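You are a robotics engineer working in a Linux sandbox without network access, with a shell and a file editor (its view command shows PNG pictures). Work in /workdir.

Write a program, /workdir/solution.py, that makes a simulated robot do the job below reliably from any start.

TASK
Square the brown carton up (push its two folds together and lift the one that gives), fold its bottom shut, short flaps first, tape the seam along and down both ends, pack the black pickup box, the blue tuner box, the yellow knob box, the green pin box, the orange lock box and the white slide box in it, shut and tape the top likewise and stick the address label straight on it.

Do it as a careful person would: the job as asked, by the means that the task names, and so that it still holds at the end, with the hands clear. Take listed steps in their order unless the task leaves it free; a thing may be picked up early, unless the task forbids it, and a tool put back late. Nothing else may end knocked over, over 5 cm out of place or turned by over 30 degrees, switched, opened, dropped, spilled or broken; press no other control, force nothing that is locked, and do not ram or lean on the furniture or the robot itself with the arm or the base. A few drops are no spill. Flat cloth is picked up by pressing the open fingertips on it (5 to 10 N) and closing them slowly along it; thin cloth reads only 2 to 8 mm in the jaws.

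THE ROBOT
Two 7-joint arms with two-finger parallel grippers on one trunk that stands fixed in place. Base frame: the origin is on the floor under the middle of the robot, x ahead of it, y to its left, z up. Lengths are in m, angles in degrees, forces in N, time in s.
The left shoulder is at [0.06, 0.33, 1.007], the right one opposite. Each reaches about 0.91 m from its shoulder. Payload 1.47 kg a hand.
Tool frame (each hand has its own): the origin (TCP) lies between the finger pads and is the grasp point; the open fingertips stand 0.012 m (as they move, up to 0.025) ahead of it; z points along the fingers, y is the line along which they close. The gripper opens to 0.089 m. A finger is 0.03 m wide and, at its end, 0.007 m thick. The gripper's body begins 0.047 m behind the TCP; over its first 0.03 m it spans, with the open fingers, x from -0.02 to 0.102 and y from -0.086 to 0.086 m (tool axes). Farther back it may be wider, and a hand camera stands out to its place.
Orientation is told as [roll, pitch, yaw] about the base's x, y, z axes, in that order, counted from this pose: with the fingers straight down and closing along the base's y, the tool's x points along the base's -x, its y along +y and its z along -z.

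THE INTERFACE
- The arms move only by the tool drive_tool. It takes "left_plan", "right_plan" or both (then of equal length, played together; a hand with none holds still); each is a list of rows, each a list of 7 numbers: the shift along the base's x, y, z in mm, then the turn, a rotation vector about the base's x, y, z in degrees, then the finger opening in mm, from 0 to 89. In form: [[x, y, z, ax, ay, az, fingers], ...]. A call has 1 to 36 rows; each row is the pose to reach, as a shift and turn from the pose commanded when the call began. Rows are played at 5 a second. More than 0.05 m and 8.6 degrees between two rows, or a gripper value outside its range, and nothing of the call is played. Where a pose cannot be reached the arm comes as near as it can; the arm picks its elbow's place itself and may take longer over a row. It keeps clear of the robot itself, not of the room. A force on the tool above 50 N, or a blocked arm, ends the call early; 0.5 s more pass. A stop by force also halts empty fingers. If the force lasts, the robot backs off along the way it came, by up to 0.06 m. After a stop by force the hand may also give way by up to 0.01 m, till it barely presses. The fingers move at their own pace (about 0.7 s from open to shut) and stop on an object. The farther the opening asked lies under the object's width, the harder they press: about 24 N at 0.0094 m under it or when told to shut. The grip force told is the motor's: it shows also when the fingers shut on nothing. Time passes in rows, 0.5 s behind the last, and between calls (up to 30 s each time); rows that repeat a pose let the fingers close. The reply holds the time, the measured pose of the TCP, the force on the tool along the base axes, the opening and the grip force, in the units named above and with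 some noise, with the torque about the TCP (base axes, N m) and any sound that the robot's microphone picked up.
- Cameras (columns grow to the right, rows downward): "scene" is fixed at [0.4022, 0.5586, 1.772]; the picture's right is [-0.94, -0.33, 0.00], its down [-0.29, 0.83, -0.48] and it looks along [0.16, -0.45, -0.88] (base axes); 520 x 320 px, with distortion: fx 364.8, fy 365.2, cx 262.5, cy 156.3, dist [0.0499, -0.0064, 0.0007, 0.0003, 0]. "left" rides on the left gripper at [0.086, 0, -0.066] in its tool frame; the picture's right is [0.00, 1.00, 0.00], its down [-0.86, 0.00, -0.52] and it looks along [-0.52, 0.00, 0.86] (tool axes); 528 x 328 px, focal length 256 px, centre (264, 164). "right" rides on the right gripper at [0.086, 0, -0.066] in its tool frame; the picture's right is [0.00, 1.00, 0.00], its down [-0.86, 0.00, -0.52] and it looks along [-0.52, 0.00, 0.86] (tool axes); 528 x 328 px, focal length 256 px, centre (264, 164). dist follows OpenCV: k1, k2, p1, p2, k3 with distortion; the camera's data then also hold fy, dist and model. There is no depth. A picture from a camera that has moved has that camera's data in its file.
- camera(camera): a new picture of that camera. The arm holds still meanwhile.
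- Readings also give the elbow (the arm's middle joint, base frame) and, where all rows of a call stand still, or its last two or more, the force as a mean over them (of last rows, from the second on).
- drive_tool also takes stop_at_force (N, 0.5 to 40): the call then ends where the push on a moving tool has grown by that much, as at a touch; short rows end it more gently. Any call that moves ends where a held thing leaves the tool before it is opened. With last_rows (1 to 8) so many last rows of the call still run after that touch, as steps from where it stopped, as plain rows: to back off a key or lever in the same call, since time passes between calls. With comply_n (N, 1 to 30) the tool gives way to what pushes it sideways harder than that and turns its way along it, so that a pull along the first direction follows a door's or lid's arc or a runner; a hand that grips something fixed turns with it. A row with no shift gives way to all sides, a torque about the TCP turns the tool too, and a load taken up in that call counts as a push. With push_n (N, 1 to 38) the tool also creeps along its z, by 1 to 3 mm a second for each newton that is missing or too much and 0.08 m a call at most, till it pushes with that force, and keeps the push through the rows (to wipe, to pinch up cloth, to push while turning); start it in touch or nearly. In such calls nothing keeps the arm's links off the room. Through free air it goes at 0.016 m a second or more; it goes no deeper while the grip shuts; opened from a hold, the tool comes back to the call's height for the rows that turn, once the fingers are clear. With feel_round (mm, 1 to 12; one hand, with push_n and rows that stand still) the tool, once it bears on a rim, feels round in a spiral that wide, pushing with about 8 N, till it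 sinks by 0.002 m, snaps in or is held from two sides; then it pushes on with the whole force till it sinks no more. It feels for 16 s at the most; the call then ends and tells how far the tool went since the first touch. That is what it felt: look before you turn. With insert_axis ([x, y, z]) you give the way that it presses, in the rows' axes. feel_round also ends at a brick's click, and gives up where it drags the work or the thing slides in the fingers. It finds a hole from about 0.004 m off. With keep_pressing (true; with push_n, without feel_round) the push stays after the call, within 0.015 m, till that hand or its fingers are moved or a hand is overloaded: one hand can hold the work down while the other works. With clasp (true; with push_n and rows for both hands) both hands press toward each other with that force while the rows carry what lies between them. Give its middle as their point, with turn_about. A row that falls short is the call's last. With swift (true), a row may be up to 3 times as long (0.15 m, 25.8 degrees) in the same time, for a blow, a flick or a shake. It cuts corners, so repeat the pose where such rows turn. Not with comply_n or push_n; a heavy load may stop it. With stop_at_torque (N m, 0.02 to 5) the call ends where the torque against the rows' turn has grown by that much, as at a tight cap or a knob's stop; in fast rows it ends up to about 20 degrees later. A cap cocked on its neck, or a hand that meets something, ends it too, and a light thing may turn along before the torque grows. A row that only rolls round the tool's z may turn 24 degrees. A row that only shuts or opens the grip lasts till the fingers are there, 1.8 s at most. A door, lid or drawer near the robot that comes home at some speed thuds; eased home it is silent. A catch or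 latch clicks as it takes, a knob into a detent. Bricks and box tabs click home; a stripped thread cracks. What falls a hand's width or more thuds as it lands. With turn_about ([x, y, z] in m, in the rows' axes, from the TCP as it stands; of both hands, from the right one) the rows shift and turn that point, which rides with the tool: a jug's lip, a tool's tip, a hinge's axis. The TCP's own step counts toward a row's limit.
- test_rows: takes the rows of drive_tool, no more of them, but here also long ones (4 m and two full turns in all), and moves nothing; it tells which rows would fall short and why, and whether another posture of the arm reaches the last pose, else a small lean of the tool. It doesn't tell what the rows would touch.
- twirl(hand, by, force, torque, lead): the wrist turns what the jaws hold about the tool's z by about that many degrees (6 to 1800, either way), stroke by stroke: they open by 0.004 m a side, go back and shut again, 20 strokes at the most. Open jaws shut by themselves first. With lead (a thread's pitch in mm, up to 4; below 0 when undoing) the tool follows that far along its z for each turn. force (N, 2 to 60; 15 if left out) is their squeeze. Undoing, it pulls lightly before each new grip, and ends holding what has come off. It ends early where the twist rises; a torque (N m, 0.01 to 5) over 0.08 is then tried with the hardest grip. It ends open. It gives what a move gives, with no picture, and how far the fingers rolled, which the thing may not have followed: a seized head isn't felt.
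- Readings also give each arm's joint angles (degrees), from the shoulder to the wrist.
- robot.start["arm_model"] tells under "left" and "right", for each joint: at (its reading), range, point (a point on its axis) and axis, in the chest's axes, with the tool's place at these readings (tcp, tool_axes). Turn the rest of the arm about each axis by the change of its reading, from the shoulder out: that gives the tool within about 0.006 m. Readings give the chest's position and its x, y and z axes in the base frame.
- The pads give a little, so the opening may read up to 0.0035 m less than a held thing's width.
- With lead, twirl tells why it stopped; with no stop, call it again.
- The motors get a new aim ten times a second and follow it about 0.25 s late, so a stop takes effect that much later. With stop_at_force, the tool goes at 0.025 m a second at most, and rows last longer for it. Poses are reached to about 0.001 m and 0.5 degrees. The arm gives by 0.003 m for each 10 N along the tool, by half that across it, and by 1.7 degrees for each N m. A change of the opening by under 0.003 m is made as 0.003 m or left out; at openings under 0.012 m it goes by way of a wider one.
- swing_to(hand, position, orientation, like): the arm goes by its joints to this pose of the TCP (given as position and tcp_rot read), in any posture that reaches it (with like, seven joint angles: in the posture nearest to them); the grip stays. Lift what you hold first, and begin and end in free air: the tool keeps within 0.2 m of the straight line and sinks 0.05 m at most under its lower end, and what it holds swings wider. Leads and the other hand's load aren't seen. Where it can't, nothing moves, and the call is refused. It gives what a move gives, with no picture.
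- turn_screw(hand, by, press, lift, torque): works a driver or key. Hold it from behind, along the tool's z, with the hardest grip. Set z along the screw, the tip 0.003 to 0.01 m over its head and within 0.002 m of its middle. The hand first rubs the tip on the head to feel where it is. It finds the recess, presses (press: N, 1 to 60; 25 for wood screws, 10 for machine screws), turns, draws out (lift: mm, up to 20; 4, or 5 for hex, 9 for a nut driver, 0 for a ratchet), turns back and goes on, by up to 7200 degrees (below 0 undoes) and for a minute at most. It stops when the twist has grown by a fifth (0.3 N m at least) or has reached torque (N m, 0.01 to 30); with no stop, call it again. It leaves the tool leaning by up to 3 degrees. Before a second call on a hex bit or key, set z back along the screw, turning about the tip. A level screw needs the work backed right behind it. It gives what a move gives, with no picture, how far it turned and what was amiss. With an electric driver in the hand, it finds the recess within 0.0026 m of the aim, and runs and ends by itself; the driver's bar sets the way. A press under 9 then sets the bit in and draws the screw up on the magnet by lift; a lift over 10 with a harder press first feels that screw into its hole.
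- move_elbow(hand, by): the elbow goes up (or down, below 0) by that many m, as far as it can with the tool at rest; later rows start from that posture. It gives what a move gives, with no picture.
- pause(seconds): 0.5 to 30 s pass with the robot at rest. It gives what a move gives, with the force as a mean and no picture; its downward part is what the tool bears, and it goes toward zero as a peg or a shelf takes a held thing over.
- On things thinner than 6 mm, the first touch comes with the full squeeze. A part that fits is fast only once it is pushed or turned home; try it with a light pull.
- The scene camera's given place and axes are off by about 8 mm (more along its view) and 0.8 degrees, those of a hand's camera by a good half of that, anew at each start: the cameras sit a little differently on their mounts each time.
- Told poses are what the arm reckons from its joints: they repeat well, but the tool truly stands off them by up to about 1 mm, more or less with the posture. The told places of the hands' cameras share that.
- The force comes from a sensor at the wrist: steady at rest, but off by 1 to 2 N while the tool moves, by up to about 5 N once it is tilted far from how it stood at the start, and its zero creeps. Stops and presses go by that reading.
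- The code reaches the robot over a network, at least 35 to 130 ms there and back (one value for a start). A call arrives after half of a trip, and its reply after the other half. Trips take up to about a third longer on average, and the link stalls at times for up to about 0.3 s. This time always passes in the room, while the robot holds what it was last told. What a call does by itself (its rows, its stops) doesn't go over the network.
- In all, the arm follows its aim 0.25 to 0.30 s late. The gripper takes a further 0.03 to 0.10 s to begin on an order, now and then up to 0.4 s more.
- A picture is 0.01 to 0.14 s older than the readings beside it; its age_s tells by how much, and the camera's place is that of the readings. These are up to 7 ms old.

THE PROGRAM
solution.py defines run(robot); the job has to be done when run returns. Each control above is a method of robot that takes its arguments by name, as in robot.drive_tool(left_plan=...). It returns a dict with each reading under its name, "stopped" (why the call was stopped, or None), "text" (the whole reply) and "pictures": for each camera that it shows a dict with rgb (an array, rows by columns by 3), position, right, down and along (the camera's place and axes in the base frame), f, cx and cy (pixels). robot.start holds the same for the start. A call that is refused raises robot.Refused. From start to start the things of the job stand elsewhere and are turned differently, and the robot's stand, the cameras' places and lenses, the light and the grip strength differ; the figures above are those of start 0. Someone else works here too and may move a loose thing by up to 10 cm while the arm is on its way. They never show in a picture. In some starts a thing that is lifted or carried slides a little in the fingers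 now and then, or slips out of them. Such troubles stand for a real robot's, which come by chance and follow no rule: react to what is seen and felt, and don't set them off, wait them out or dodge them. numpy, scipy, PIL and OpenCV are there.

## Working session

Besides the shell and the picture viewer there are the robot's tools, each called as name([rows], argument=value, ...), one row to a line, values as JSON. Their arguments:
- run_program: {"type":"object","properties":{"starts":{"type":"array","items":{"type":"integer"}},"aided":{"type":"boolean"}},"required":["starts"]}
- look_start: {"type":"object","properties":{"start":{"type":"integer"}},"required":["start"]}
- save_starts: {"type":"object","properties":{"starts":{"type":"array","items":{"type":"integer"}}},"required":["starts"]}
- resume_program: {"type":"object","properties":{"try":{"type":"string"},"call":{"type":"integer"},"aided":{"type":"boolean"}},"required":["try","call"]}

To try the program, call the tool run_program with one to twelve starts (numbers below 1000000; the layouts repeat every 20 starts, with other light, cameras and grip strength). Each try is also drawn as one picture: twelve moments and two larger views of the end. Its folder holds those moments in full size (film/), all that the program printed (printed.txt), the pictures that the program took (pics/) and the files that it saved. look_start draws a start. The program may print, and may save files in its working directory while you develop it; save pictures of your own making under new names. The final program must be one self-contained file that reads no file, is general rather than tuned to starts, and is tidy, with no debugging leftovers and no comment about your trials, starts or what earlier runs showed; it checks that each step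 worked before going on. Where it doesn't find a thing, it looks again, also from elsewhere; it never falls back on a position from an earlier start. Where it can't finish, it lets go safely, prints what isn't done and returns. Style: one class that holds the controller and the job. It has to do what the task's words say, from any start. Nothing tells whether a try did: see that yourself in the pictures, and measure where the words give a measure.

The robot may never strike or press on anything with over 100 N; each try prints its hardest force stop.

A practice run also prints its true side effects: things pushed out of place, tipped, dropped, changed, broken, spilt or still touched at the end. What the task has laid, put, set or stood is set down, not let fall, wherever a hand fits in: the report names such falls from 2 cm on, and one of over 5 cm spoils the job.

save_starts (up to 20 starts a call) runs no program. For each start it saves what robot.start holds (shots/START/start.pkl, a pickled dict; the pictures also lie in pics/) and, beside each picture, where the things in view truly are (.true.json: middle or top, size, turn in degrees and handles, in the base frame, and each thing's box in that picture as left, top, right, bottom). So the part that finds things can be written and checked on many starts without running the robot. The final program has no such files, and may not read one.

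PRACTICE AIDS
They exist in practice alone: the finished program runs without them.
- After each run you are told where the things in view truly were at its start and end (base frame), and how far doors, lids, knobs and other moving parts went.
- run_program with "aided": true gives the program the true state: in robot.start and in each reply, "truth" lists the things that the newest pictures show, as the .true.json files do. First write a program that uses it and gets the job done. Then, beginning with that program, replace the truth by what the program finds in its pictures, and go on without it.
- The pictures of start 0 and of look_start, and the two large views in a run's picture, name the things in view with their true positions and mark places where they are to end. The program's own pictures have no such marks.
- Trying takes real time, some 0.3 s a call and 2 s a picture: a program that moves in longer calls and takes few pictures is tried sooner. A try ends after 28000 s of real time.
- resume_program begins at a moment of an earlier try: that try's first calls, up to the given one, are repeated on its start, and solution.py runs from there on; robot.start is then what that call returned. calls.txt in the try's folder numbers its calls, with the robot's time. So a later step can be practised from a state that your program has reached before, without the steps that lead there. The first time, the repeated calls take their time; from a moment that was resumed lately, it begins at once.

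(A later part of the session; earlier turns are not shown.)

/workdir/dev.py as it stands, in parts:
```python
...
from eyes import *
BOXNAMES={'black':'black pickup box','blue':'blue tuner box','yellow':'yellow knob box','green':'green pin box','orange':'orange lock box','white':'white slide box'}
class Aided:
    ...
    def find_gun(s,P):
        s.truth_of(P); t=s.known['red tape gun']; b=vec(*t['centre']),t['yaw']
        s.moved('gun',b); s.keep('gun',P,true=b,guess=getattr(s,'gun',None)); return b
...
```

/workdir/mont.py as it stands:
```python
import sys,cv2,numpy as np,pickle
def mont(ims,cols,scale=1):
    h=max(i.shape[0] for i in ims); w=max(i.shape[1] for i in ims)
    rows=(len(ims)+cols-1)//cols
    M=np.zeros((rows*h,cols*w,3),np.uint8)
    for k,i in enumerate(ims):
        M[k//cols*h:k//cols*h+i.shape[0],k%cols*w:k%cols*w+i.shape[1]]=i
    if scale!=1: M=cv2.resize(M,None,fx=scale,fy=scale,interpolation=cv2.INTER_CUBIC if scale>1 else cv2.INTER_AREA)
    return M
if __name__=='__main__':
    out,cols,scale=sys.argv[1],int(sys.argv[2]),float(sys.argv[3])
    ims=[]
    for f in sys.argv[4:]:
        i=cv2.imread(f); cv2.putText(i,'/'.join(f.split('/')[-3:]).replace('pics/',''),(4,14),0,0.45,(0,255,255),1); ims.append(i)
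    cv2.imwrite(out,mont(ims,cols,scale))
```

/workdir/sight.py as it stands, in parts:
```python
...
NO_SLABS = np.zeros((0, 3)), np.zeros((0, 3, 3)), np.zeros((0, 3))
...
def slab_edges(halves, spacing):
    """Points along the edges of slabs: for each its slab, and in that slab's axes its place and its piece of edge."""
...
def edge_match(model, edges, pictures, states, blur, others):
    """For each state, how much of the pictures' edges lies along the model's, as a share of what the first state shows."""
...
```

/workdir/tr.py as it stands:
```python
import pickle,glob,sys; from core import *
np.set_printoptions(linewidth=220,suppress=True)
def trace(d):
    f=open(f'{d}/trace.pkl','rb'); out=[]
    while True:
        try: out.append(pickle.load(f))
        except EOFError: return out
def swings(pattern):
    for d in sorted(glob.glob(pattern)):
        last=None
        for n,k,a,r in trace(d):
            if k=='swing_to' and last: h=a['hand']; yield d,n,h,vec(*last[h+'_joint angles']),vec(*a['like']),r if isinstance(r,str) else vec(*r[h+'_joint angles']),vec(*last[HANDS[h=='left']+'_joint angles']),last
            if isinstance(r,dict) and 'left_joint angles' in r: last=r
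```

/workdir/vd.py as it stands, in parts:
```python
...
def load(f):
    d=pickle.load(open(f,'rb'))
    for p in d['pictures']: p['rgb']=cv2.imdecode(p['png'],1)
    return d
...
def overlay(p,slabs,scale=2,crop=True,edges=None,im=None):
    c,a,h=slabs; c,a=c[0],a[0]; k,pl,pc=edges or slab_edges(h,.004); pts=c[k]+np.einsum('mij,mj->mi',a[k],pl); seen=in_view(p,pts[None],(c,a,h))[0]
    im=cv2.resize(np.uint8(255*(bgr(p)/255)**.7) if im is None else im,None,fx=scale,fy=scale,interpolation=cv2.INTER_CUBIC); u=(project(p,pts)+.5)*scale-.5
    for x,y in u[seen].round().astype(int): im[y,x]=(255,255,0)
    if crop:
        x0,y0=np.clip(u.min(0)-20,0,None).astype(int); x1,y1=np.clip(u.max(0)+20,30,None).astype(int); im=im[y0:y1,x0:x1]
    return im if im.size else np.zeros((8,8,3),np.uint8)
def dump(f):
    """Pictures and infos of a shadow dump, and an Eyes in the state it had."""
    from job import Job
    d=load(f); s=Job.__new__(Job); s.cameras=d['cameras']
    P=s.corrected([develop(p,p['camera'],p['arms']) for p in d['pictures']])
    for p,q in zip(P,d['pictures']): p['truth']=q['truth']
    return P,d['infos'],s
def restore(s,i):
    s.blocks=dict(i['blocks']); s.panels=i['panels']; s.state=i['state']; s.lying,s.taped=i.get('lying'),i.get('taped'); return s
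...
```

View /workdir/v/a.png

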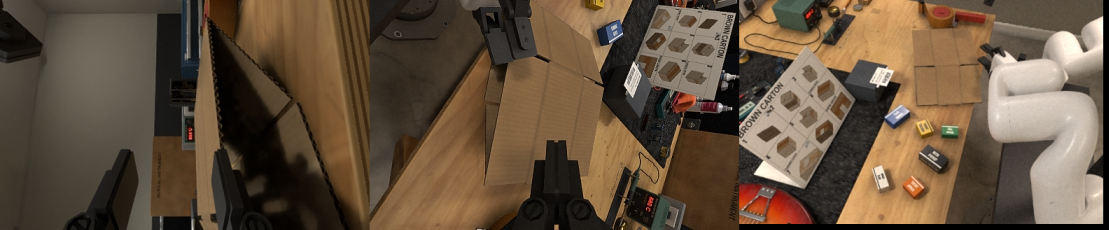

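```bash
cd /workdir; cat > t6.py <<'E'
from vd import *; import functools
np.set_printoptions(linewidth=200,suppress=True)
last={}
for f in sorted(glob.glob('runs/089_start33/look*.pkl')):
    d=pickle.load(open(f,'rb'))
    for p in d['pictures']:
        for n in ('black pickup box','red tape gun'):
            t=p['truth'].get(n)
            if t and t['centre'][2]<.89:
                if n in last and math.dist(t['centre'],last[n][1])>.003: print(n,last[n],'->',round(d['clock']),t['centre'],t['yaw'])
                last[n]=round(d['clock']),t['centre'],t['yaw']
for f in ('21/look020','31/look023','33/look020'):
    P,I,s=dump(f'runs/089_start{f}.pkl'); i=I[0]; restore(s,i); m=functools.partial(carton_slabs,False,False); st=i['found']; E=slab_edges(m(st[None])[2],.015)
    g=st.copy(); g[4:]=90; op=g.copy(); op[6:]=50
    print(f,[edge_match(m,E,P,x[None],1.2,NO_SLABS)[0].round(3) for x in (st,g,op)])
cv2.imwrite('v/a.png',mont([overlay(p,m(st[None])) for p in P],3,.8))
E
python t6.py; grep -a 'STEP\|d[0-9]* gun\|regun' runs/089_start33/log.txt | head -12|cut -c1-120;  grep -a -A7 'STEP 5' runs/089_start31/log.txt | cut -c1-200; grep -a 'tape_left' runs/089*/log.txt | cut -c1-150
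```

```text
black pickup box (159, [0.493, -0.022, 0.866], -18.0) -> 194 [0.419, 0.037, 0.866] -16.0
21/look020 [np.float64(0.562), np.float64(0.478), np.float64(0.454)]
31/look023 [np.float64(0.491), np.float64(0.453), np.float64(0.423)]
33/look020 [np.float64(0.511), np.float64(0.438), np.float64(0.447)]
#0 t=0 STEP 0 find the things
#59 t=71  d1 gun [0.81] err [-1.4  1.9  0. ] 0.1 at [ 0.56 -0.55] 21
#59 t=71 STEP 1 square the carton up
#124 t=194 STEP 2 stand it up
#160 t=255 STEP 3 fold the short bottom flaps
#185 t=301 STEP 4 fold the long bottom flaps
#218 t=354 STEP 5 tape the bottom from one end
#223 t=362  d13 gun [0.77] err [-1.3  1.3  0. ] 0.1 at [ 0.56  -0.551] 21
#231 t=374  d14 regun [0.89] err [-0.8  2.   0. ] -0.1 at [ 0.56 -0.55] 21
[123,18 d9 5N*] [123,42 d9 4N*] [78,64 d7 7N*] [54,64 d7 8N*] [30,64 d7 8N*] #269 t=431 STEP 6 tape the bottom to the ot
#310 t=492 STEP 7 put the tape gun back
#331 t=522 STEP 8 lay it on its side
#201 t=337 STEP 5 tape the bottom from one end
   look: [(25, 50, 90)] cost 0.2 L 0.0 R 0.2 gap 273
#206 t=344  d13 gun [0.79]  at [ 0.683 -0.622] -4
   take_gun: [0] cost 0.5 L 0.0 R 0.5 gap 361
#213 t=354  d14 regun [0.86] err [0.1 1.  0. ] 0.1 at [ 0.683 -0.622] -4
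#217 t=360  d15 seat [0.74] [-1.4 -0.6  7.3  2.3] w 22.0 err [-1.6 -1.7  3.3]
   tape_right_end: [(40, 1), 0] cost 1.1 L 0.5 R 0.6 gap 75
#228 t=374  d16 there True [ 0.58 -1.11 -1.45  0.36 -2.7 ] true off [-2  0  0  0  2 -1  1 -1]
runs/089_start21/log.txt:   tape_left_end: [(-0.06, 0.8, 0.9), 55] cost 2.8 L 0.7 R 1.9 gap 39
runs/089_start26/log.txt:   tape_left_end: [(-0.06, 0.7, 0.5), 65] cost 3.1 L 0.7 R 1.9 gap 26
runs/089_start26/log.txt:   tape_left_end: [(-0.06, 0.5, 0.7), 60] cost 2.6 L 0.8 R 1.6 gap 39
runs/089_start28/log.txt:   tape_left_end: [(-0.06, 0.8, 0.9), 65] cost 2.2 L 0.8 R 1.2 gap 37
runs/089_start31/log.txt:   tape_left_end: [(-0.06, 0.7, 0.5), 60] cost 2.7 L 0.5 R 1.6 gap 25
runs/089_start33/log.txt:   tape_left_end: [(-0.06, 0.5, 0.7), 65] cost 2.1 L 0.7 R 1.2 gap 38
```

View /workdir/v/a.png

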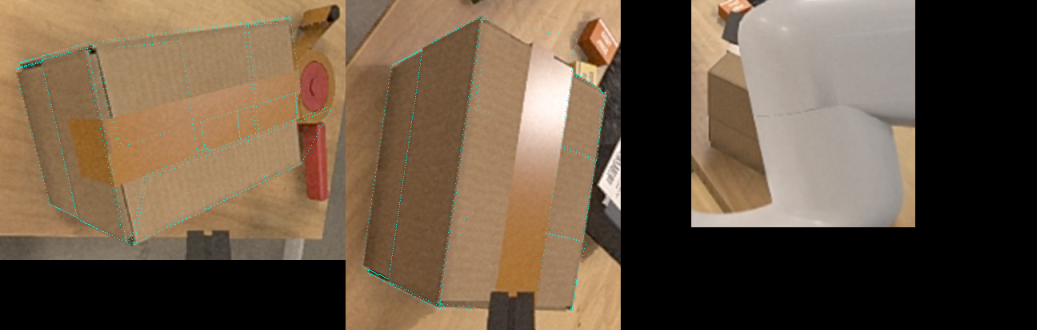

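```bash
cd /workdir; cat > t7.py <<'E'
from tr import *
T=trace(sys.argv[1]); a,b=int(sys.argv[2]),int(sys.argv[3]); k0=T[0][0]
for n,k,A,r in T:
    if a<=n<=b and k!='camera' and not isinstance(r,str):
        hs=[h for h in HANDS if h+'_plan' in A or A.get('hand')==h] or HANDS
        print(n,k[:5],*[f"{h[0]} {np.round(A[h+'_plan'][-1][:3],1) if h+'_plan' in A else ''} p{np.round(1000*vec(*r[h+'_position']),1)} F{r[h+'_ft_force']} w{1000*r[h+'_grip_width']:.1f}" for h in hs],*[l[:60] for l in r['text'].split('\n') if l.startswith(('heard','stopped'))])
E
python t7.py runs/089_start31 229 250
```

```text
230 drive l [  0.   0. -30.] p[ 524.1 -221.5 1089.7] F[-0.7, -0.4, 0.4] w60.0
231 drive l [ -1.    1.7 -49.7] p[ 523.9 -220.3 1048. ] F[-0.7, -1.3, 9.1] w40.4
232 drive l [ 0.   0.  -1.1] p[ 523.8 -220.3 1047.5] F[-0.8, -1.2, 9.2] w40.4
233 drive l [ 0.   0.  -1.1] p[ 523.9 -220.3 1045.9] F[-0.7, -1.0, 9.3] w40.4
234 drive l [ 0.  0. -1.] p[ 523.9 -220.3 1045.4] F[-0.6, -1.0, 9.2] w40.4
235 drive l [ 0.   0.  -1.1] p[ 523.8 -220.4 1043.9] F[-0.8, -1.1, 9.5] w40.4
236 drive l [ 0.  0. -1.] p[ 523.8 -220.5 1043.4] F[-0.8, -1.1, 9.3] w40.4
237 drive l [ 0.  0. -1.] p[ 523.8 -220.5 1041.9] F[-1.0, -1.0, 9.2] w40.4
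238 drive l [ 0.   0.  -1.1] p[ 523.8 -220.5 1041.4] F[-0.9, -0.9, 9.3] w40.4
239 drive l [ 0.  0. -1.] p[ 523.7 -220.4 1041. ] F[-1.4, -0.2, 10.3] w40.4
240 drive l [-9.7 16.9 92.8] p[ 513.1 -202.7 1124.2] F[-0.2, -0.7, 0.2] w40.0
241 swing l  p[ 489.9 -198.3 1121.2] F[-0.4, -0.6, 0.4] w40.0
242 swing l  p[ 475.7 -175.5 1154. ] F[-0.6, -1.1, 0.2] w40.0
243 swing l  p[ 470.  -137.3 1199.5] F[-0.7, -1.2, 0.2] w40.0
244 drive l [ 0.2  0.2 -0.1] p[ 470.3 -137.2 1199.6] F[-0.7, -0.9, 0.1] w0.0
247 swing l  p[ 484.4 -167.4 1171.3] F[-0.4, -0.5, 0.2] w0.0
248 swing l  p[ 499.9 -191.3 1143.3] F[-0.3, -0.6, 0.2] w0.0
249 swing l  p[ 517.7 -210.8 1119.3] F[-0.3, -0.9, 0.3] w0.0
250 swing r  p[ 631.4 -443.4 1260.7] F[-0.3, 1.8, -3.9] w22.0
```

```bash
cd /workdir && ls && wc -l core.py sight.py eyes.py job.py shadow.py
```

```text
__pycache__
aik.py
base.py
core.py
dev.py
dry.py
drypack.py
exp_square.py
eyes.py
fake.py
full_aided.py
full_shadow.py
geo.py
guns.pkl
job.py
kin.py
label_resume.py
lg.sh
mkres.py
mont.py
old
pics
runs
shadow.py
shots
sight.py
solution.py
start0
steps.py
t1.py
t2.py
t3.py
t4.py
t5.py
t6.py
t7.py
t_box.py
t_cal.py
t_cal2.py
t_carton.py
t_eyes.py
t_flat.py
t_gun.py
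t_held.py
tr.py
v
vd.py
   490 core.py
   268 sight.py
   184 eyes.py
   801 job.py
    94 shadow.py
  1837 total
```

```bash
cd /workdir && cat core.py
```

```text
import functools
import math
import re

import cv2
import numpy as np
from scipy.spatial.transform import Rotation

X, Y, Z = np.eye(3)
HANDS = ('left', 'right')
SIDE = {'left': -1, 'right': 1}
TABLE = 0.85

# ---------------------------------------------------------------- geometry

def vec(*parts):
    return np.array(parts, float)


def unit(v):
    return v / np.linalg.norm(v, axis=-1, keepdims=True)


def sind(angle):
    return np.sin(np.radians(angle))


def cosd(angle):
    return np.cos(np.radians(angle))


def level(heading):
    """Level unit vectors of those headings."""
    return np.stack([cosd(heading), sind(heading), np.zeros_like(heading)], -1)


def heading_of(v):
    return math.degrees(math.atan2(v[1], v[0]))


def wrap(angle, period=360):
    return (angle + period / 2) % period - period / 2


def at_height(point, z):
    return vec(point[0], point[1], z)


def turn(axis, angle):
    return Rotation.from_rotvec(unit(axis) * math.radians(angle)).as_matrix()


def turn_between(a, b):
    """Rotation vector, in degrees, that takes the axes a to the axes b."""
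    return np.degrees(Rotation.from_matrix(b @ a.T).as_rotvec())


def frame(z, x):
    """Tool axes with the fingers along z and the camera as far toward x as that allows."""
    z = unit(z)
    x = unit(x - (x @ z) * z)
    return np.column_stack([x, np.cross(z, x), z])


DOWN = frame(-Z, -X)

# A pose is (TCP, tool axes, opening in mm).

def shifted(pose, by):
    return pose[0] + by, pose[1], pose[2]


def opened(pose, opening):
    return pose[0], pose[1], opening


def backed(pose, by):
    return shifted(pose, -by * pose[1][:, 2])


def carried(pose, pivot, rotation, to):
    """The pose after what it holds has turned about pivot, and pivot has gone to another place."""
    return to + rotation @ (pose[0] - pivot), rotation @ pose[1], pose[2]


def between(a, b, share):
    rotation = Rotation.from_rotvec(np.radians(turn_between(a[1], b[1])) * share).as_matrix()
    return a[0] + (b[0] - a[0]) * share, rotation @ a[1], a[2] + (b[2] - a[2]) * share


def subdivide(paths, step, angle):
    """Equally long lists of poses, filled in so that no hand goes or turns more than that at once."""
    rows = {hand: [] for hand in paths}
    for k in range(len(next(iter(paths.values()))) - 1):
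        count = max(math.ceil(max(np.linalg.norm(p[k + 1][0] - p[k][0]) / step,
                                  np.linalg.norm(turn_between(p[k][1], p[k + 1][1])) / angle, 1) - 1e-6)
                    for p in paths.values())
        for hand, p in paths.items():
            rows[hand] += [between(p[k], p[k + 1], i / count) for i in range(1, count + 1)]
    return rows


def tip_lead(opening):
    """How far the fingertips stand ahead of the TCP."""
    return math.sqrt(0.055 ** 2 - (opening / 2000 - 0.009) ** 2) - 0.030


def view_pose(target, distance, azimuth, elevation, roll=0):
    """The pose from which a hand's camera looks down on the target, and sees it clear of the shut fingers."""
    along = cosd(elevation) * level(azimuth) - sind(elevation) * Z
    right = turn(along, roll) @ level(azimuth - 90)
    axes = turn(right, -8) @ np.column_stack([right, np.cross(along, right), along]) @ CAMERA_AXES.T
    return target - distance * along - axes @ CAMERA_AT, axes, 0


def touching(axes, point, normal, opening=0):
    """Pose whose fingertips, centred over the point, just touch the plane there."""
    n = axes.T @ normal
    rim = 0.015 * abs(n[0]) + (0.007 + opening / 2000) * abs(n[1])
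    return point + normal * rim - axes[:, 2] * tip_lead(opening), axes, opening


# ---------------------------------------------------------------- the arms

SHOULDER = {'left': vec(0.06, 0.33, 1.007), 'right': vec(0.06, -0.33, 1.007)}
UPPER_ARM, FOREARM, WRIST_TO_TCP = vec(0.0525, 0, 0.293), vec(-0.0775, 0, 0.3425), vec(-0.076, 0, 0.247)
JOINT_LOW, JOINT_HIGH = vec(-175, -116, -175, -3, -175, -95, -175), vec(175, 118, 175, 181, 175, 178, 175)
FLANGE = np.diag([-1.0, -1.0, 1.0])
CAMERA_AT = vec(0.086, 0, -0.066)
CAMERA_AXES = np.array([[0, 1, 0], [-0.8563, 0, -0.5165], [-0.5165, 0, 0.8563]]).T

# Balls (x, y, z, radius) that fill the links and the gripper, each in its own axes.
LINK_BALLS = {
    2: [(0, 0, 0, .07), (0, 0, .08, .055), (0, 0, .15, .052), (.02, 0, .22, .052)],
    3: [(0, .04, 0, .056), (0, -.04, 0, .056), (-.05, 0, .07, .055), (-.0775, 0, .14, .048),
        (-.0775, 0, .21, .046), (-.0775, 0, .28, .046)],
    5: [(0, .03, 0, .05), (0, -.03, 0, .05), (-.076, 0, 0, .046), (-.076, 0, .05, .045), (-.076, 0, .1, .042)],
}
BODY_BALLS = [(0, 0, -.115, .04), (0, .026, -.075, .028), (0, -.026, -.075, .028), (-.035, 0, -.1, .023),
              (-.047, 0, -.085, .012),
              (.092, 0, -.083, .024), (.075, 0, -.115, .014), (.055, 0, -.14, .014)]


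def spin(axis, angles):
    """Rotation matrices about the base's y (1) or z (2), one for each angle in radians."""
    i, j = ((2, 0), (0, 1))[axis - 1]
    m = np.zeros(np.shape(angles) + (3, 3))
    m[..., axis, axis] = 1
    m[..., i, i] = m[..., j, j] = np.cos(angles)
    m[..., j, i] = np.sin(angles)
    m[..., i, j] = -m[..., j, i]
    return m


def joint_signs(hand):
    return np.array([SIDE[hand], 1] * 3 + [SIDE[hand]])


def chain(hand, q):
    """For postures q (n x 7): each joint's place and the axes of the link after it, the TCP and the tool's axes."""
    angles = np.radians(q * joint_signs(hand))
    axes, links = np.eye(3), []
    for k in range(7):
        axes = axes @ spin(2 - k % 2, angles[:, k])
        links.append(axes)
    shoulder = np.tile(SHOULDER[hand], (len(q), 1))
    elbow = shoulder + links[2] @ UPPER_ARM
    wrist = elbow + links[3] @ FOREARM
    tcp = wrist + links[5] @ WRIST_TO_TCP
    return [shoulder] * 3 + [elbow, wrist, wrist, tcp], links, tcp, links[6] @ FLANGE


def postures(hand, pose, step=6):
    """All postures that reach the pose, in steps of the last joint."""
    last = np.radians(np.arange(-168, 169, step)).repeat(2)
    branch = np.tile([1, -1], len(last) // 2)
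    hand_axes = pose[1] @ FLANGE @ spin(2, -last)
    to_wrist = pose[0] - hand_axes @ WRIST_TO_TCP - SHOULDER[hand]
    upper, fore = np.linalg.norm(UPPER_ARM), np.linalg.norm(FOREARM)
    bend = ((to_wrist ** 2).sum(1) - upper ** 2 - fore ** 2) / (2 * upper * fore)
    elbow = math.atan2(*UPPER_ARM[::2]) - math.atan2(*FOREARM[::2]) + np.arccos(np.clip(bend, -1, 1))
    line, fore_axis = unit(UPPER_ARM + spin(1, elbow) @ FOREARM), spin(1, elbow)[:, :, 2]
    aim, pitch_axis = unit(to_wrist), hand_axes[:, :, 1]
    across = aim - (aim * pitch_axis).sum(1, keepdims=True) * pitch_axis
    share = (line * fore_axis).sum(1) / np.linalg.norm(across, axis=1)
    forearm = (share[:, None] * unit(across)
               + (branch * np.sqrt(np.clip(1 - share ** 2, 0, 1)))[:, None] * np.cross(pitch_axis, unit(across)))

    def triad(a, b):
        c = unit(np.cross(a, b) + 1e-12)
        return np.stack([a, c, np.cross(a, c)], -1)

    arm = triad(aim, forearm) @ triad(line, fore_axis).transpose(0, 2, 1)
    rest = (arm @ spin(1, elbow)).transpose(0, 2, 1) @ hand_axes
    q = np.degrees(np.stack([np.arctan2(arm[:, 1, 2], arm[:, 0, 2]), np.arccos(np.clip(arm[:, 2, 2], -1, 1)),
                             np.arctan2(arm[:, 2, 1], -arm[:, 2, 0]), elbow, np.arctan2(-rest[:, 0, 1], rest[:, 1, 1]),
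                             np.arctan2(-rest[:, 2, 0], rest[:, 2, 2]), last], 1))[(abs(bend) < 1) & (abs(share) < 1)]
    q = np.vstack([q, wrap(q * [1, -1, 1, 1, 1, 1, 1] + [180, 0, 180, 0, 0, 0, 0])]) * joint_signs(hand)
    return q[(joint_room(q) > 5) & (abs(q[:, [0, 2]]).max(1) < 135)]


def joint_room(q):
    return np.minimum(q - JOINT_LOW, JOINT_HIGH - q).min(-1)


def follow(hand, q, poses):
    """The postures (poses x n x 7) that the robot's least-motion rule runs through, and how far each run falls short."""
    run, short = [q], np.zeros(len(q))
    for a, b in zip(poses, poses[1:]):
        for target, axes, _ in subdivide({hand: [a, b]}, 0.025, 7)[hand] + [b]:
            places, links, tcp, tool = chain(hand, q)
            pivots = np.stack([links[k][:, :, 2 - k % 2] for k in range(7)], 1) * joint_signs(hand)[:, None]
            jacobian = np.concatenate([np.cross(pivots, tcp[:, None] - np.stack(places, 1)), 0.2 * pivots], 2)
            error = np.hstack([target - tcp, 0.1 * np.cross(tool, axes, axis=-2).sum(2)])
            gram = jacobian.transpose(0, 2, 1) @ jacobian + 2e-5 * np.eye(6)
            change = np.degrees(jacobian @ np.linalg.solve(gram, error[:, :, None]))[:, :, 0]
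            q = q + np.clip(change, -25, 25)
        short = np.maximum(short, np.linalg.norm(b[0] - chain(hand, q)[2], axis=1))
        run.append(q)
    return np.array(run), short


def balls(hand, q, opening, load=()):
    """Balls (n x m x 4) that fill the arm, the gripper, what it holds and, as the last two, the fingertips."""
    places, links, tcp, tool = chain(hand, q)
    half, tip = opening / 2000, tip_lead(opening)
    fingers = [(0, side * (half + out), tip - back, radius)
               for out, back, radius in ((.025, .06, .022), (.006, .033, .015), (.001, .011, .011)) for side in (1, -1)]
    parts = [(places[k], links[k], LINK_BALLS[k]) for k in LINK_BALLS] + [(tcp, tool, BODY_BALLS + list(load) + fingers)]
    centres = [origin[:, None] + np.array(part)[:, :3] @ axes.transpose(0, 2, 1) for origin, axes, part in parts]
    radii = np.array([ball[3] for _, _, part in parts for ball in part])
    return np.concatenate([np.concatenate(centres, 1), np.broadcast_to(radii[:, None], (len(q), len(radii), 1))], 2)


def ball_gap(a, b):
    apart = np.linalg.norm(a[..., :, None, :3] - b[..., None, :, :3], axis=-1)
    return (apart - a[..., :, None, 3] - b[..., None, :, 3]).min((-1, -2))


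def block_gap(some_balls, block):
    """Least room between the balls and a block, given as centre, heading (None for an upright drum) and half sizes."""
    centre, heading, half = block
    out = abs((some_balls[..., :3] - centre) @ turn(Z, heading or 0))
    if heading is None:
        out = np.stack([np.hypot(out[..., 0], out[..., 1]) - half[0], out[..., 2] - half[2]], -1)
    else:
        out = out - half
    distance = np.linalg.norm(np.maximum(out, 0), axis=-1) + np.minimum(out.max(-1), 0)
    return (distance - some_balls[..., 3]).min(-1)


def shortfall(room, wanted):
    """Cost that is 0 with the wanted room, 1 with half of it and 4 with none."""
    return 4 * np.clip(1 - room / wanted, 0, None) ** 2


def strain(hand, q):
    """How awkward the postures are: near a joint's end, stretched out, or with the elbow in or down."""
    places = chain(hand, q)[0]
    aim, elbow = unit(places[4] - places[0]), places[3] - places[0]
    up = unit(Z - aim * aim[:, 2:])
    swivel = np.degrees(np.arctan2((elbow * np.cross(aim, up)).sum(1) * SIDE[hand], (elbow * up).sum(1)))
    return (2 * shortfall(joint_room(q) - 3, 24) + 2 * shortfall(q[:, 3] - 25, 24) + shortfall(165 - q[:, 3], 16)
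            + ((swivel - 25) / 70) ** 2 + (q[:, 4] / 200) ** 2)


class Core:
    """Motion layer."""

    def __init__(self, robot):
        self.robot = robot
        self.reply = robot.start if 'left_position' in robot.start else robot.pause(seconds=0.5)
        self.aim = {hand: self.measured(hand) for hand in HANDS}
        self.load = {hand: () for hand in HANDS}
        self.busy = set()
        self.random = np.random.default_rng(0)
        self.blocks = {}

    # ------------------------------------------------------------ readings

    def measured(self, hand):
        axes = Rotation.from_euler('xyz', self.reply[hand + '_tcp_rot'], degrees=True).as_matrix() @ DOWN
        return vec(*self.reply[hand + '_position']), axes, min(89.0, self.width(hand))

    def width(self, hand):
        return 1000 * self.reply[hand + '_grip_width']

    def force(self, hand):
        return vec(*self.reply[hand + '_ft_force'])

    def joints(self, hand):
        return vec(*self.reply[hand + '_joint angles'])

    def resync(self, hand):
        self.aim[hand] = opened(self.measured(hand), self.aim[hand][2])

    # ------------------------------------------------------------ straight moves

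    def play(self, paths, step=0.04, angle=8.0, rest=0, loose=False, **options):
        """Drives the hands through their poses together.

        Tells whether it ended early: by a stop that was asked for or, if loose, at the end of an arm's reach."""
        rows = subdivide({hand: [self.aim[hand]] + list(p) for hand, p in paths.items()}, step, angle)
        rows = {hand: r + r[-1:] * rest for hand, r in rows.items()}
        while len(next(iter(rows.values()))):
            self.reply = self.robot.drive_tool(**options, **{
                hand + '_plan': [[*map(float, (p - self.aim[hand][0]) * 1000),
                                  *map(float, turn_between(self.aim[hand][1], axes)), float(opening)]
                                 for p, axes, opening in r[:36]] for hand, r in rows.items()})
            why, text = self.reply['stopped'], self.reply['text']
            short = re.search(r'row (\d+): [^)]*short by ([\d.]+) m and ([\d.]+)', text)
            done = int(re.search(r'stopped in row (\d+)', text).group(1)) if why else int(short.group(1)) if short else 36
            for hand, r in rows.items():
                self.aim[hand] = r[:done][-1]
            if why or short:
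                for hand in rows:
                    self.resync(hand)
                if why and 'left the tool' in why:
                    print('   stop:', why, self.busy, [self.width(hand) for hand in HANDS])
                    if any(self.width(hand) < self.aim[hand][2] + 0.15 for hand in self.busy):
                        raise RuntimeError('a thing slipped out of the fingers')
                    rows = subdivide({hand: [self.aim[hand]] + r[done - 1:] for hand, r in rows.items()}, step, angle)
                    continue
                if (why and 'as much as was asked' in why) or (short and loose):
                    return True
                raise RuntimeError(f'a move ended early ({why or short.group(0)})')
            rows = {hand: r[36:] for hand, r in rows.items()}
        return False

    def go(self, hand, *poses, **options):
        return self.play({hand: poses}, **options)

    def shift(self, hand, by, **options):
        return self.go(hand, shifted(self.aim[hand], by), **options)

    def grip(self, hand, opening):
        self.aim[hand] = opened(self.aim[hand], opening)
        self.go(hand, self.aim[hand], rest=4)

    def wait(self, seconds):
        self.reply = self.robot.pause(seconds=seconds)

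    # ------------------------------------------------------------ planning

    def body(self, hand, q=None, opening=None):
        q = self.joints(hand)[None] if q is None else q
        return balls(hand, q, self.aim[hand][2] if opening is None else opening, self.load[hand])

    def room(self, shapes, touched=()):
        """Room that an arm's balls (poses x ... x 4) have to the shoulders and to the things on the table.

        touched tells for some things from which pose on they do not count."""
        columns = np.array([(*(SHOULDER[hand] - Z * down), 0.055) for hand in HANDS for down in (0, 0.1, 0.2)])
        room = np.minimum(ball_gap(shapes[..., 10:, :], columns) - 0.02, (shapes[..., 8:-2, 2] - shapes[..., 8:-2, 3]).min(-1) - TABLE)
        for name, block in self.blocks.items():
            count = 2 * touched[name] if name in touched else len(room)
            room[:count] = np.minimum(room[:count], block_gap(shapes[:count, ..., 4:, :], block))
        return room

    def rate(self, hand, path, touched, start=None):
        """The best few ways in which the arm can play the path, each as cost, first posture and balls on the way."""
        poses = [path[0]] + [between(a, b, share) for a, b in zip(path, path[1:]) for share in (0.5, 1)]
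        q = postures(hand, poses[0]) if start is None else start[None]
        if not len(q):
            return []
        q = q[np.argsort(strain(hand, q))[:50 if len(path) < 8 else 120:2]]
        run, short = follow(hand, q, poses)
        strides = [3 + np.linalg.norm(b[0] - a[0]) / 0.004 + np.linalg.norm(turn_between(a[1], b[1])) for a, b in zip(poses, poses[1:])]
        haste = (abs(np.diff(run, axis=0)).max(2) / np.reshape(strides, (-1, 1))).max(0, initial=0)
        shapes = np.array([self.body(hand, r, pose[2]) for r, pose in zip(run, poses)])
        cost = (strain(hand, run.reshape(-1, 7)).reshape(run.shape[:2]).max(0) + 2000 * np.clip(short - 0.001, 0, None)
                + 2 * shortfall(self.room(shapes, touched).min(0), 0.012) + 4 * np.clip(haste - 1.2, 0, None)
                + abs(q - self.joints(hand)).max(1) / 600 + abs(q - self.home(hand))[:, :3].max(1) / 300)
        return [(cost[k], q[k], shapes[:, k]) for k in np.argsort(cost)[:6:2]]

    def choose(self, path, options, **touched):
        """Cost, option and first posture for each hand in options, such that path(hand, option) suits the arms best.

        Earlier options are preferred. A hand without options stays where it is or, if it is free, goes home."""
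        found = {}
        for hand in HANDS:
            found[hand] = [] if hand in options else [(0, None, None, self.body(hand))]
            if hand not in options and hand not in self.busy:
                found[hand].append((0.1, None, self.home(hand), self.body(hand, self.home(hand)[None])))
            for rank, option in enumerate(options.get(hand, ())):
                found[hand] += [(cost + rank / max(10, len(options[hand])), option, q, shapes)
                                for cost, q, shapes in self.rate(hand, path(hand, option), touched)]
            found[hand] = sorted(found[hand], key=lambda way: way[0])[:14]
        best = 1e6, None, None
        for left in found['left']:
            for right in found['right']:
                if left[0] + right[0] < best[0]:
                    gap = ball_gap(left[3], right[3]).min()
                    cost = left[0] + right[0] + 2 * shortfall(gap, 0.03) + 0.2 * shortfall(gap, 0.08)
                    if cost < best[0]:
                        ways = {'left': left, 'right': right}
                        best = (cost, {hand: ways[hand][1] for hand in options},
                                {hand: way[2] for hand, way in ways.items() if way[2] is not None})
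                        self.note = f'L {left[0]:.1f} R {right[0]:.1f} gap {1000 * gap:.0f}'
        return best

    def enter(self, path, options, **touched):
        """Chooses among the options and brings the hands to the first poses of their paths."""
        cost, chosen, starts = self.choose(path, options, **touched)
        if cost > 40:
            raise RuntimeError('the arms cannot reach the work')
        self.travel(starts)
        self.play({hand: path(hand, option)[:1] for hand, option in chosen.items()}, rest=3)
        return chosen

    @staticmethod
    @functools.cache
    def home(hand):
        pose = vec(0.3, -0.5 * SIDE[hand], 1.2), turn(Z, -160 * SIDE[hand]) @ DOWN, 0
        q = postures(hand, pose)
        return q[strain(hand, q).argmin()]

    def raised(self, hand, q, by):
        """The posture nearest to q with the tool moved up and toward the shoulder."""
        _, _, tcp, tool = chain(hand, q[None])
        shift = by * (Z + 0.4 * unit(at_height(SHOULDER[hand] - tcp[0], 0)))
        return follow(hand, q[None], [(tcp[0], tool[0], 0), (tcp[0] + shift, tool[0], 0)])[0][-1, 0]

    def route(self, hand, a, b, other, detour):
        """The postures of a way from a to b past the other arm's balls, and how much room it lacks."""
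        up_a, up_b, home = self.raised(hand, a, 0.12), self.raised(hand, b, 0.12), self.home(hand)
        ways = [] if detour else [[a, b], [a, up_a, b], [a, up_b, b], [a, up_a, up_b, b], [a, up_a, home, up_b, b]]
        for _ in range(60):
            via = (up_a + up_b) / 2 + self.random.normal(0, 25, 7)
            ways.append([a, up_a, via, up_b, b] if len(ways) % 2 else [a, (a + up_a) / 2, via, b])
        best = None
        for stops in ways:
            legs = [np.linspace(p, q, 4 * math.ceil(abs(q - p).max() / 36 + 1e-6) + 1)[1:] for p, q in zip(stops, stops[1:])]
            way = np.vstack([a] + legs)
            shapes = self.body(hand, way)
            things = self.room(shapes)
            lack = float(joint_room(way[1:]).min() < 3)
            from_ends = np.linalg.norm(shapes[:, -1, :3] - shapes[[0, -1], None, -1, :3], axis=-1)
            for room, wanted in ((things, 0.03), (ball_gap(shapes, other), 0.05)):
                needed = np.minimum((room[[0, -1], None] - 0.003 + 0.15 * from_ends).min(0), wanted)
                lack += max(0, (needed - room).max())
            if best is None or lack < best[1] - 0.002:
                best = way[4::4], lack
            if lack < 0.002:
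                break
        return best

    def ways_to(self, goals, detour):
        """The arms' ways to the postures, one arm after the other."""
        hands, best = list(goals), None
        moves = [[(hand, goals[hand]) for hand in order] for order in (hands, hands[::-1])[:len(hands)]]
        for steps in moves + [[(order[-1][0], self.home(order[-1][0]))] + order for order in moves]:
            now, ways = {hand: self.joints(hand) for hand in HANDS}, []
            for hand, goal in steps:
                other = HANDS[hand == 'left']
                if abs(goal - now[hand]).max() > 1:
                    ways.append((hand, *self.route(hand, now[hand], goal, self.body(other, now[other][None]), detour)))
                now[hand] = goal
            lack = sum(way[2] for way in ways)
            if best is None or lack < best[0] - 0.002:
                best = lack, ways
            if lack < 0.004:
                break
        if best[0] > 0.004:
            print(f'   travel lacks {1000 * best[0]:.0f} mm')
        return [(hand, q) for hand, way, _ in best[1] for q in way]

    def travel(self, goals):
        """Takes the arms through free air to the postures."""
        for attempt in range(5):
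            try:
                for hand, q in self.ways_to(goals, attempt > 0):
                    self.swing(hand, q)
                return
            except self.robot.Refused as refusal:
                print('   refused', hand, q.round(), refusal)
        raise RuntimeError('the arms found no way to the work')

    def swing(self, hand, q):
        _, _, tcp, tool = chain(hand, q[None])
        angles = Rotation.from_matrix(tool[0] @ DOWN).as_euler('xyz', degrees=True)
        self.reply = self.robot.swing_to(hand=hand, position=tcp[0].tolist(), orientation=angles.tolist(), like=q.tolist())
        self.resync(hand)
        if self.reply['stopped']:
            raise RuntimeError(f"a swing ended early ({self.reply['stopped']})")
        if abs(self.joints(hand) - q)[[1, 3, 4, 5, 6]].max() > 8:
            print('   posture asked', q.round(), 'got', self.joints(hand).round())

    def park(self, *hands):
        self.travel({hand: self.home(hand) for hand in hands})
```

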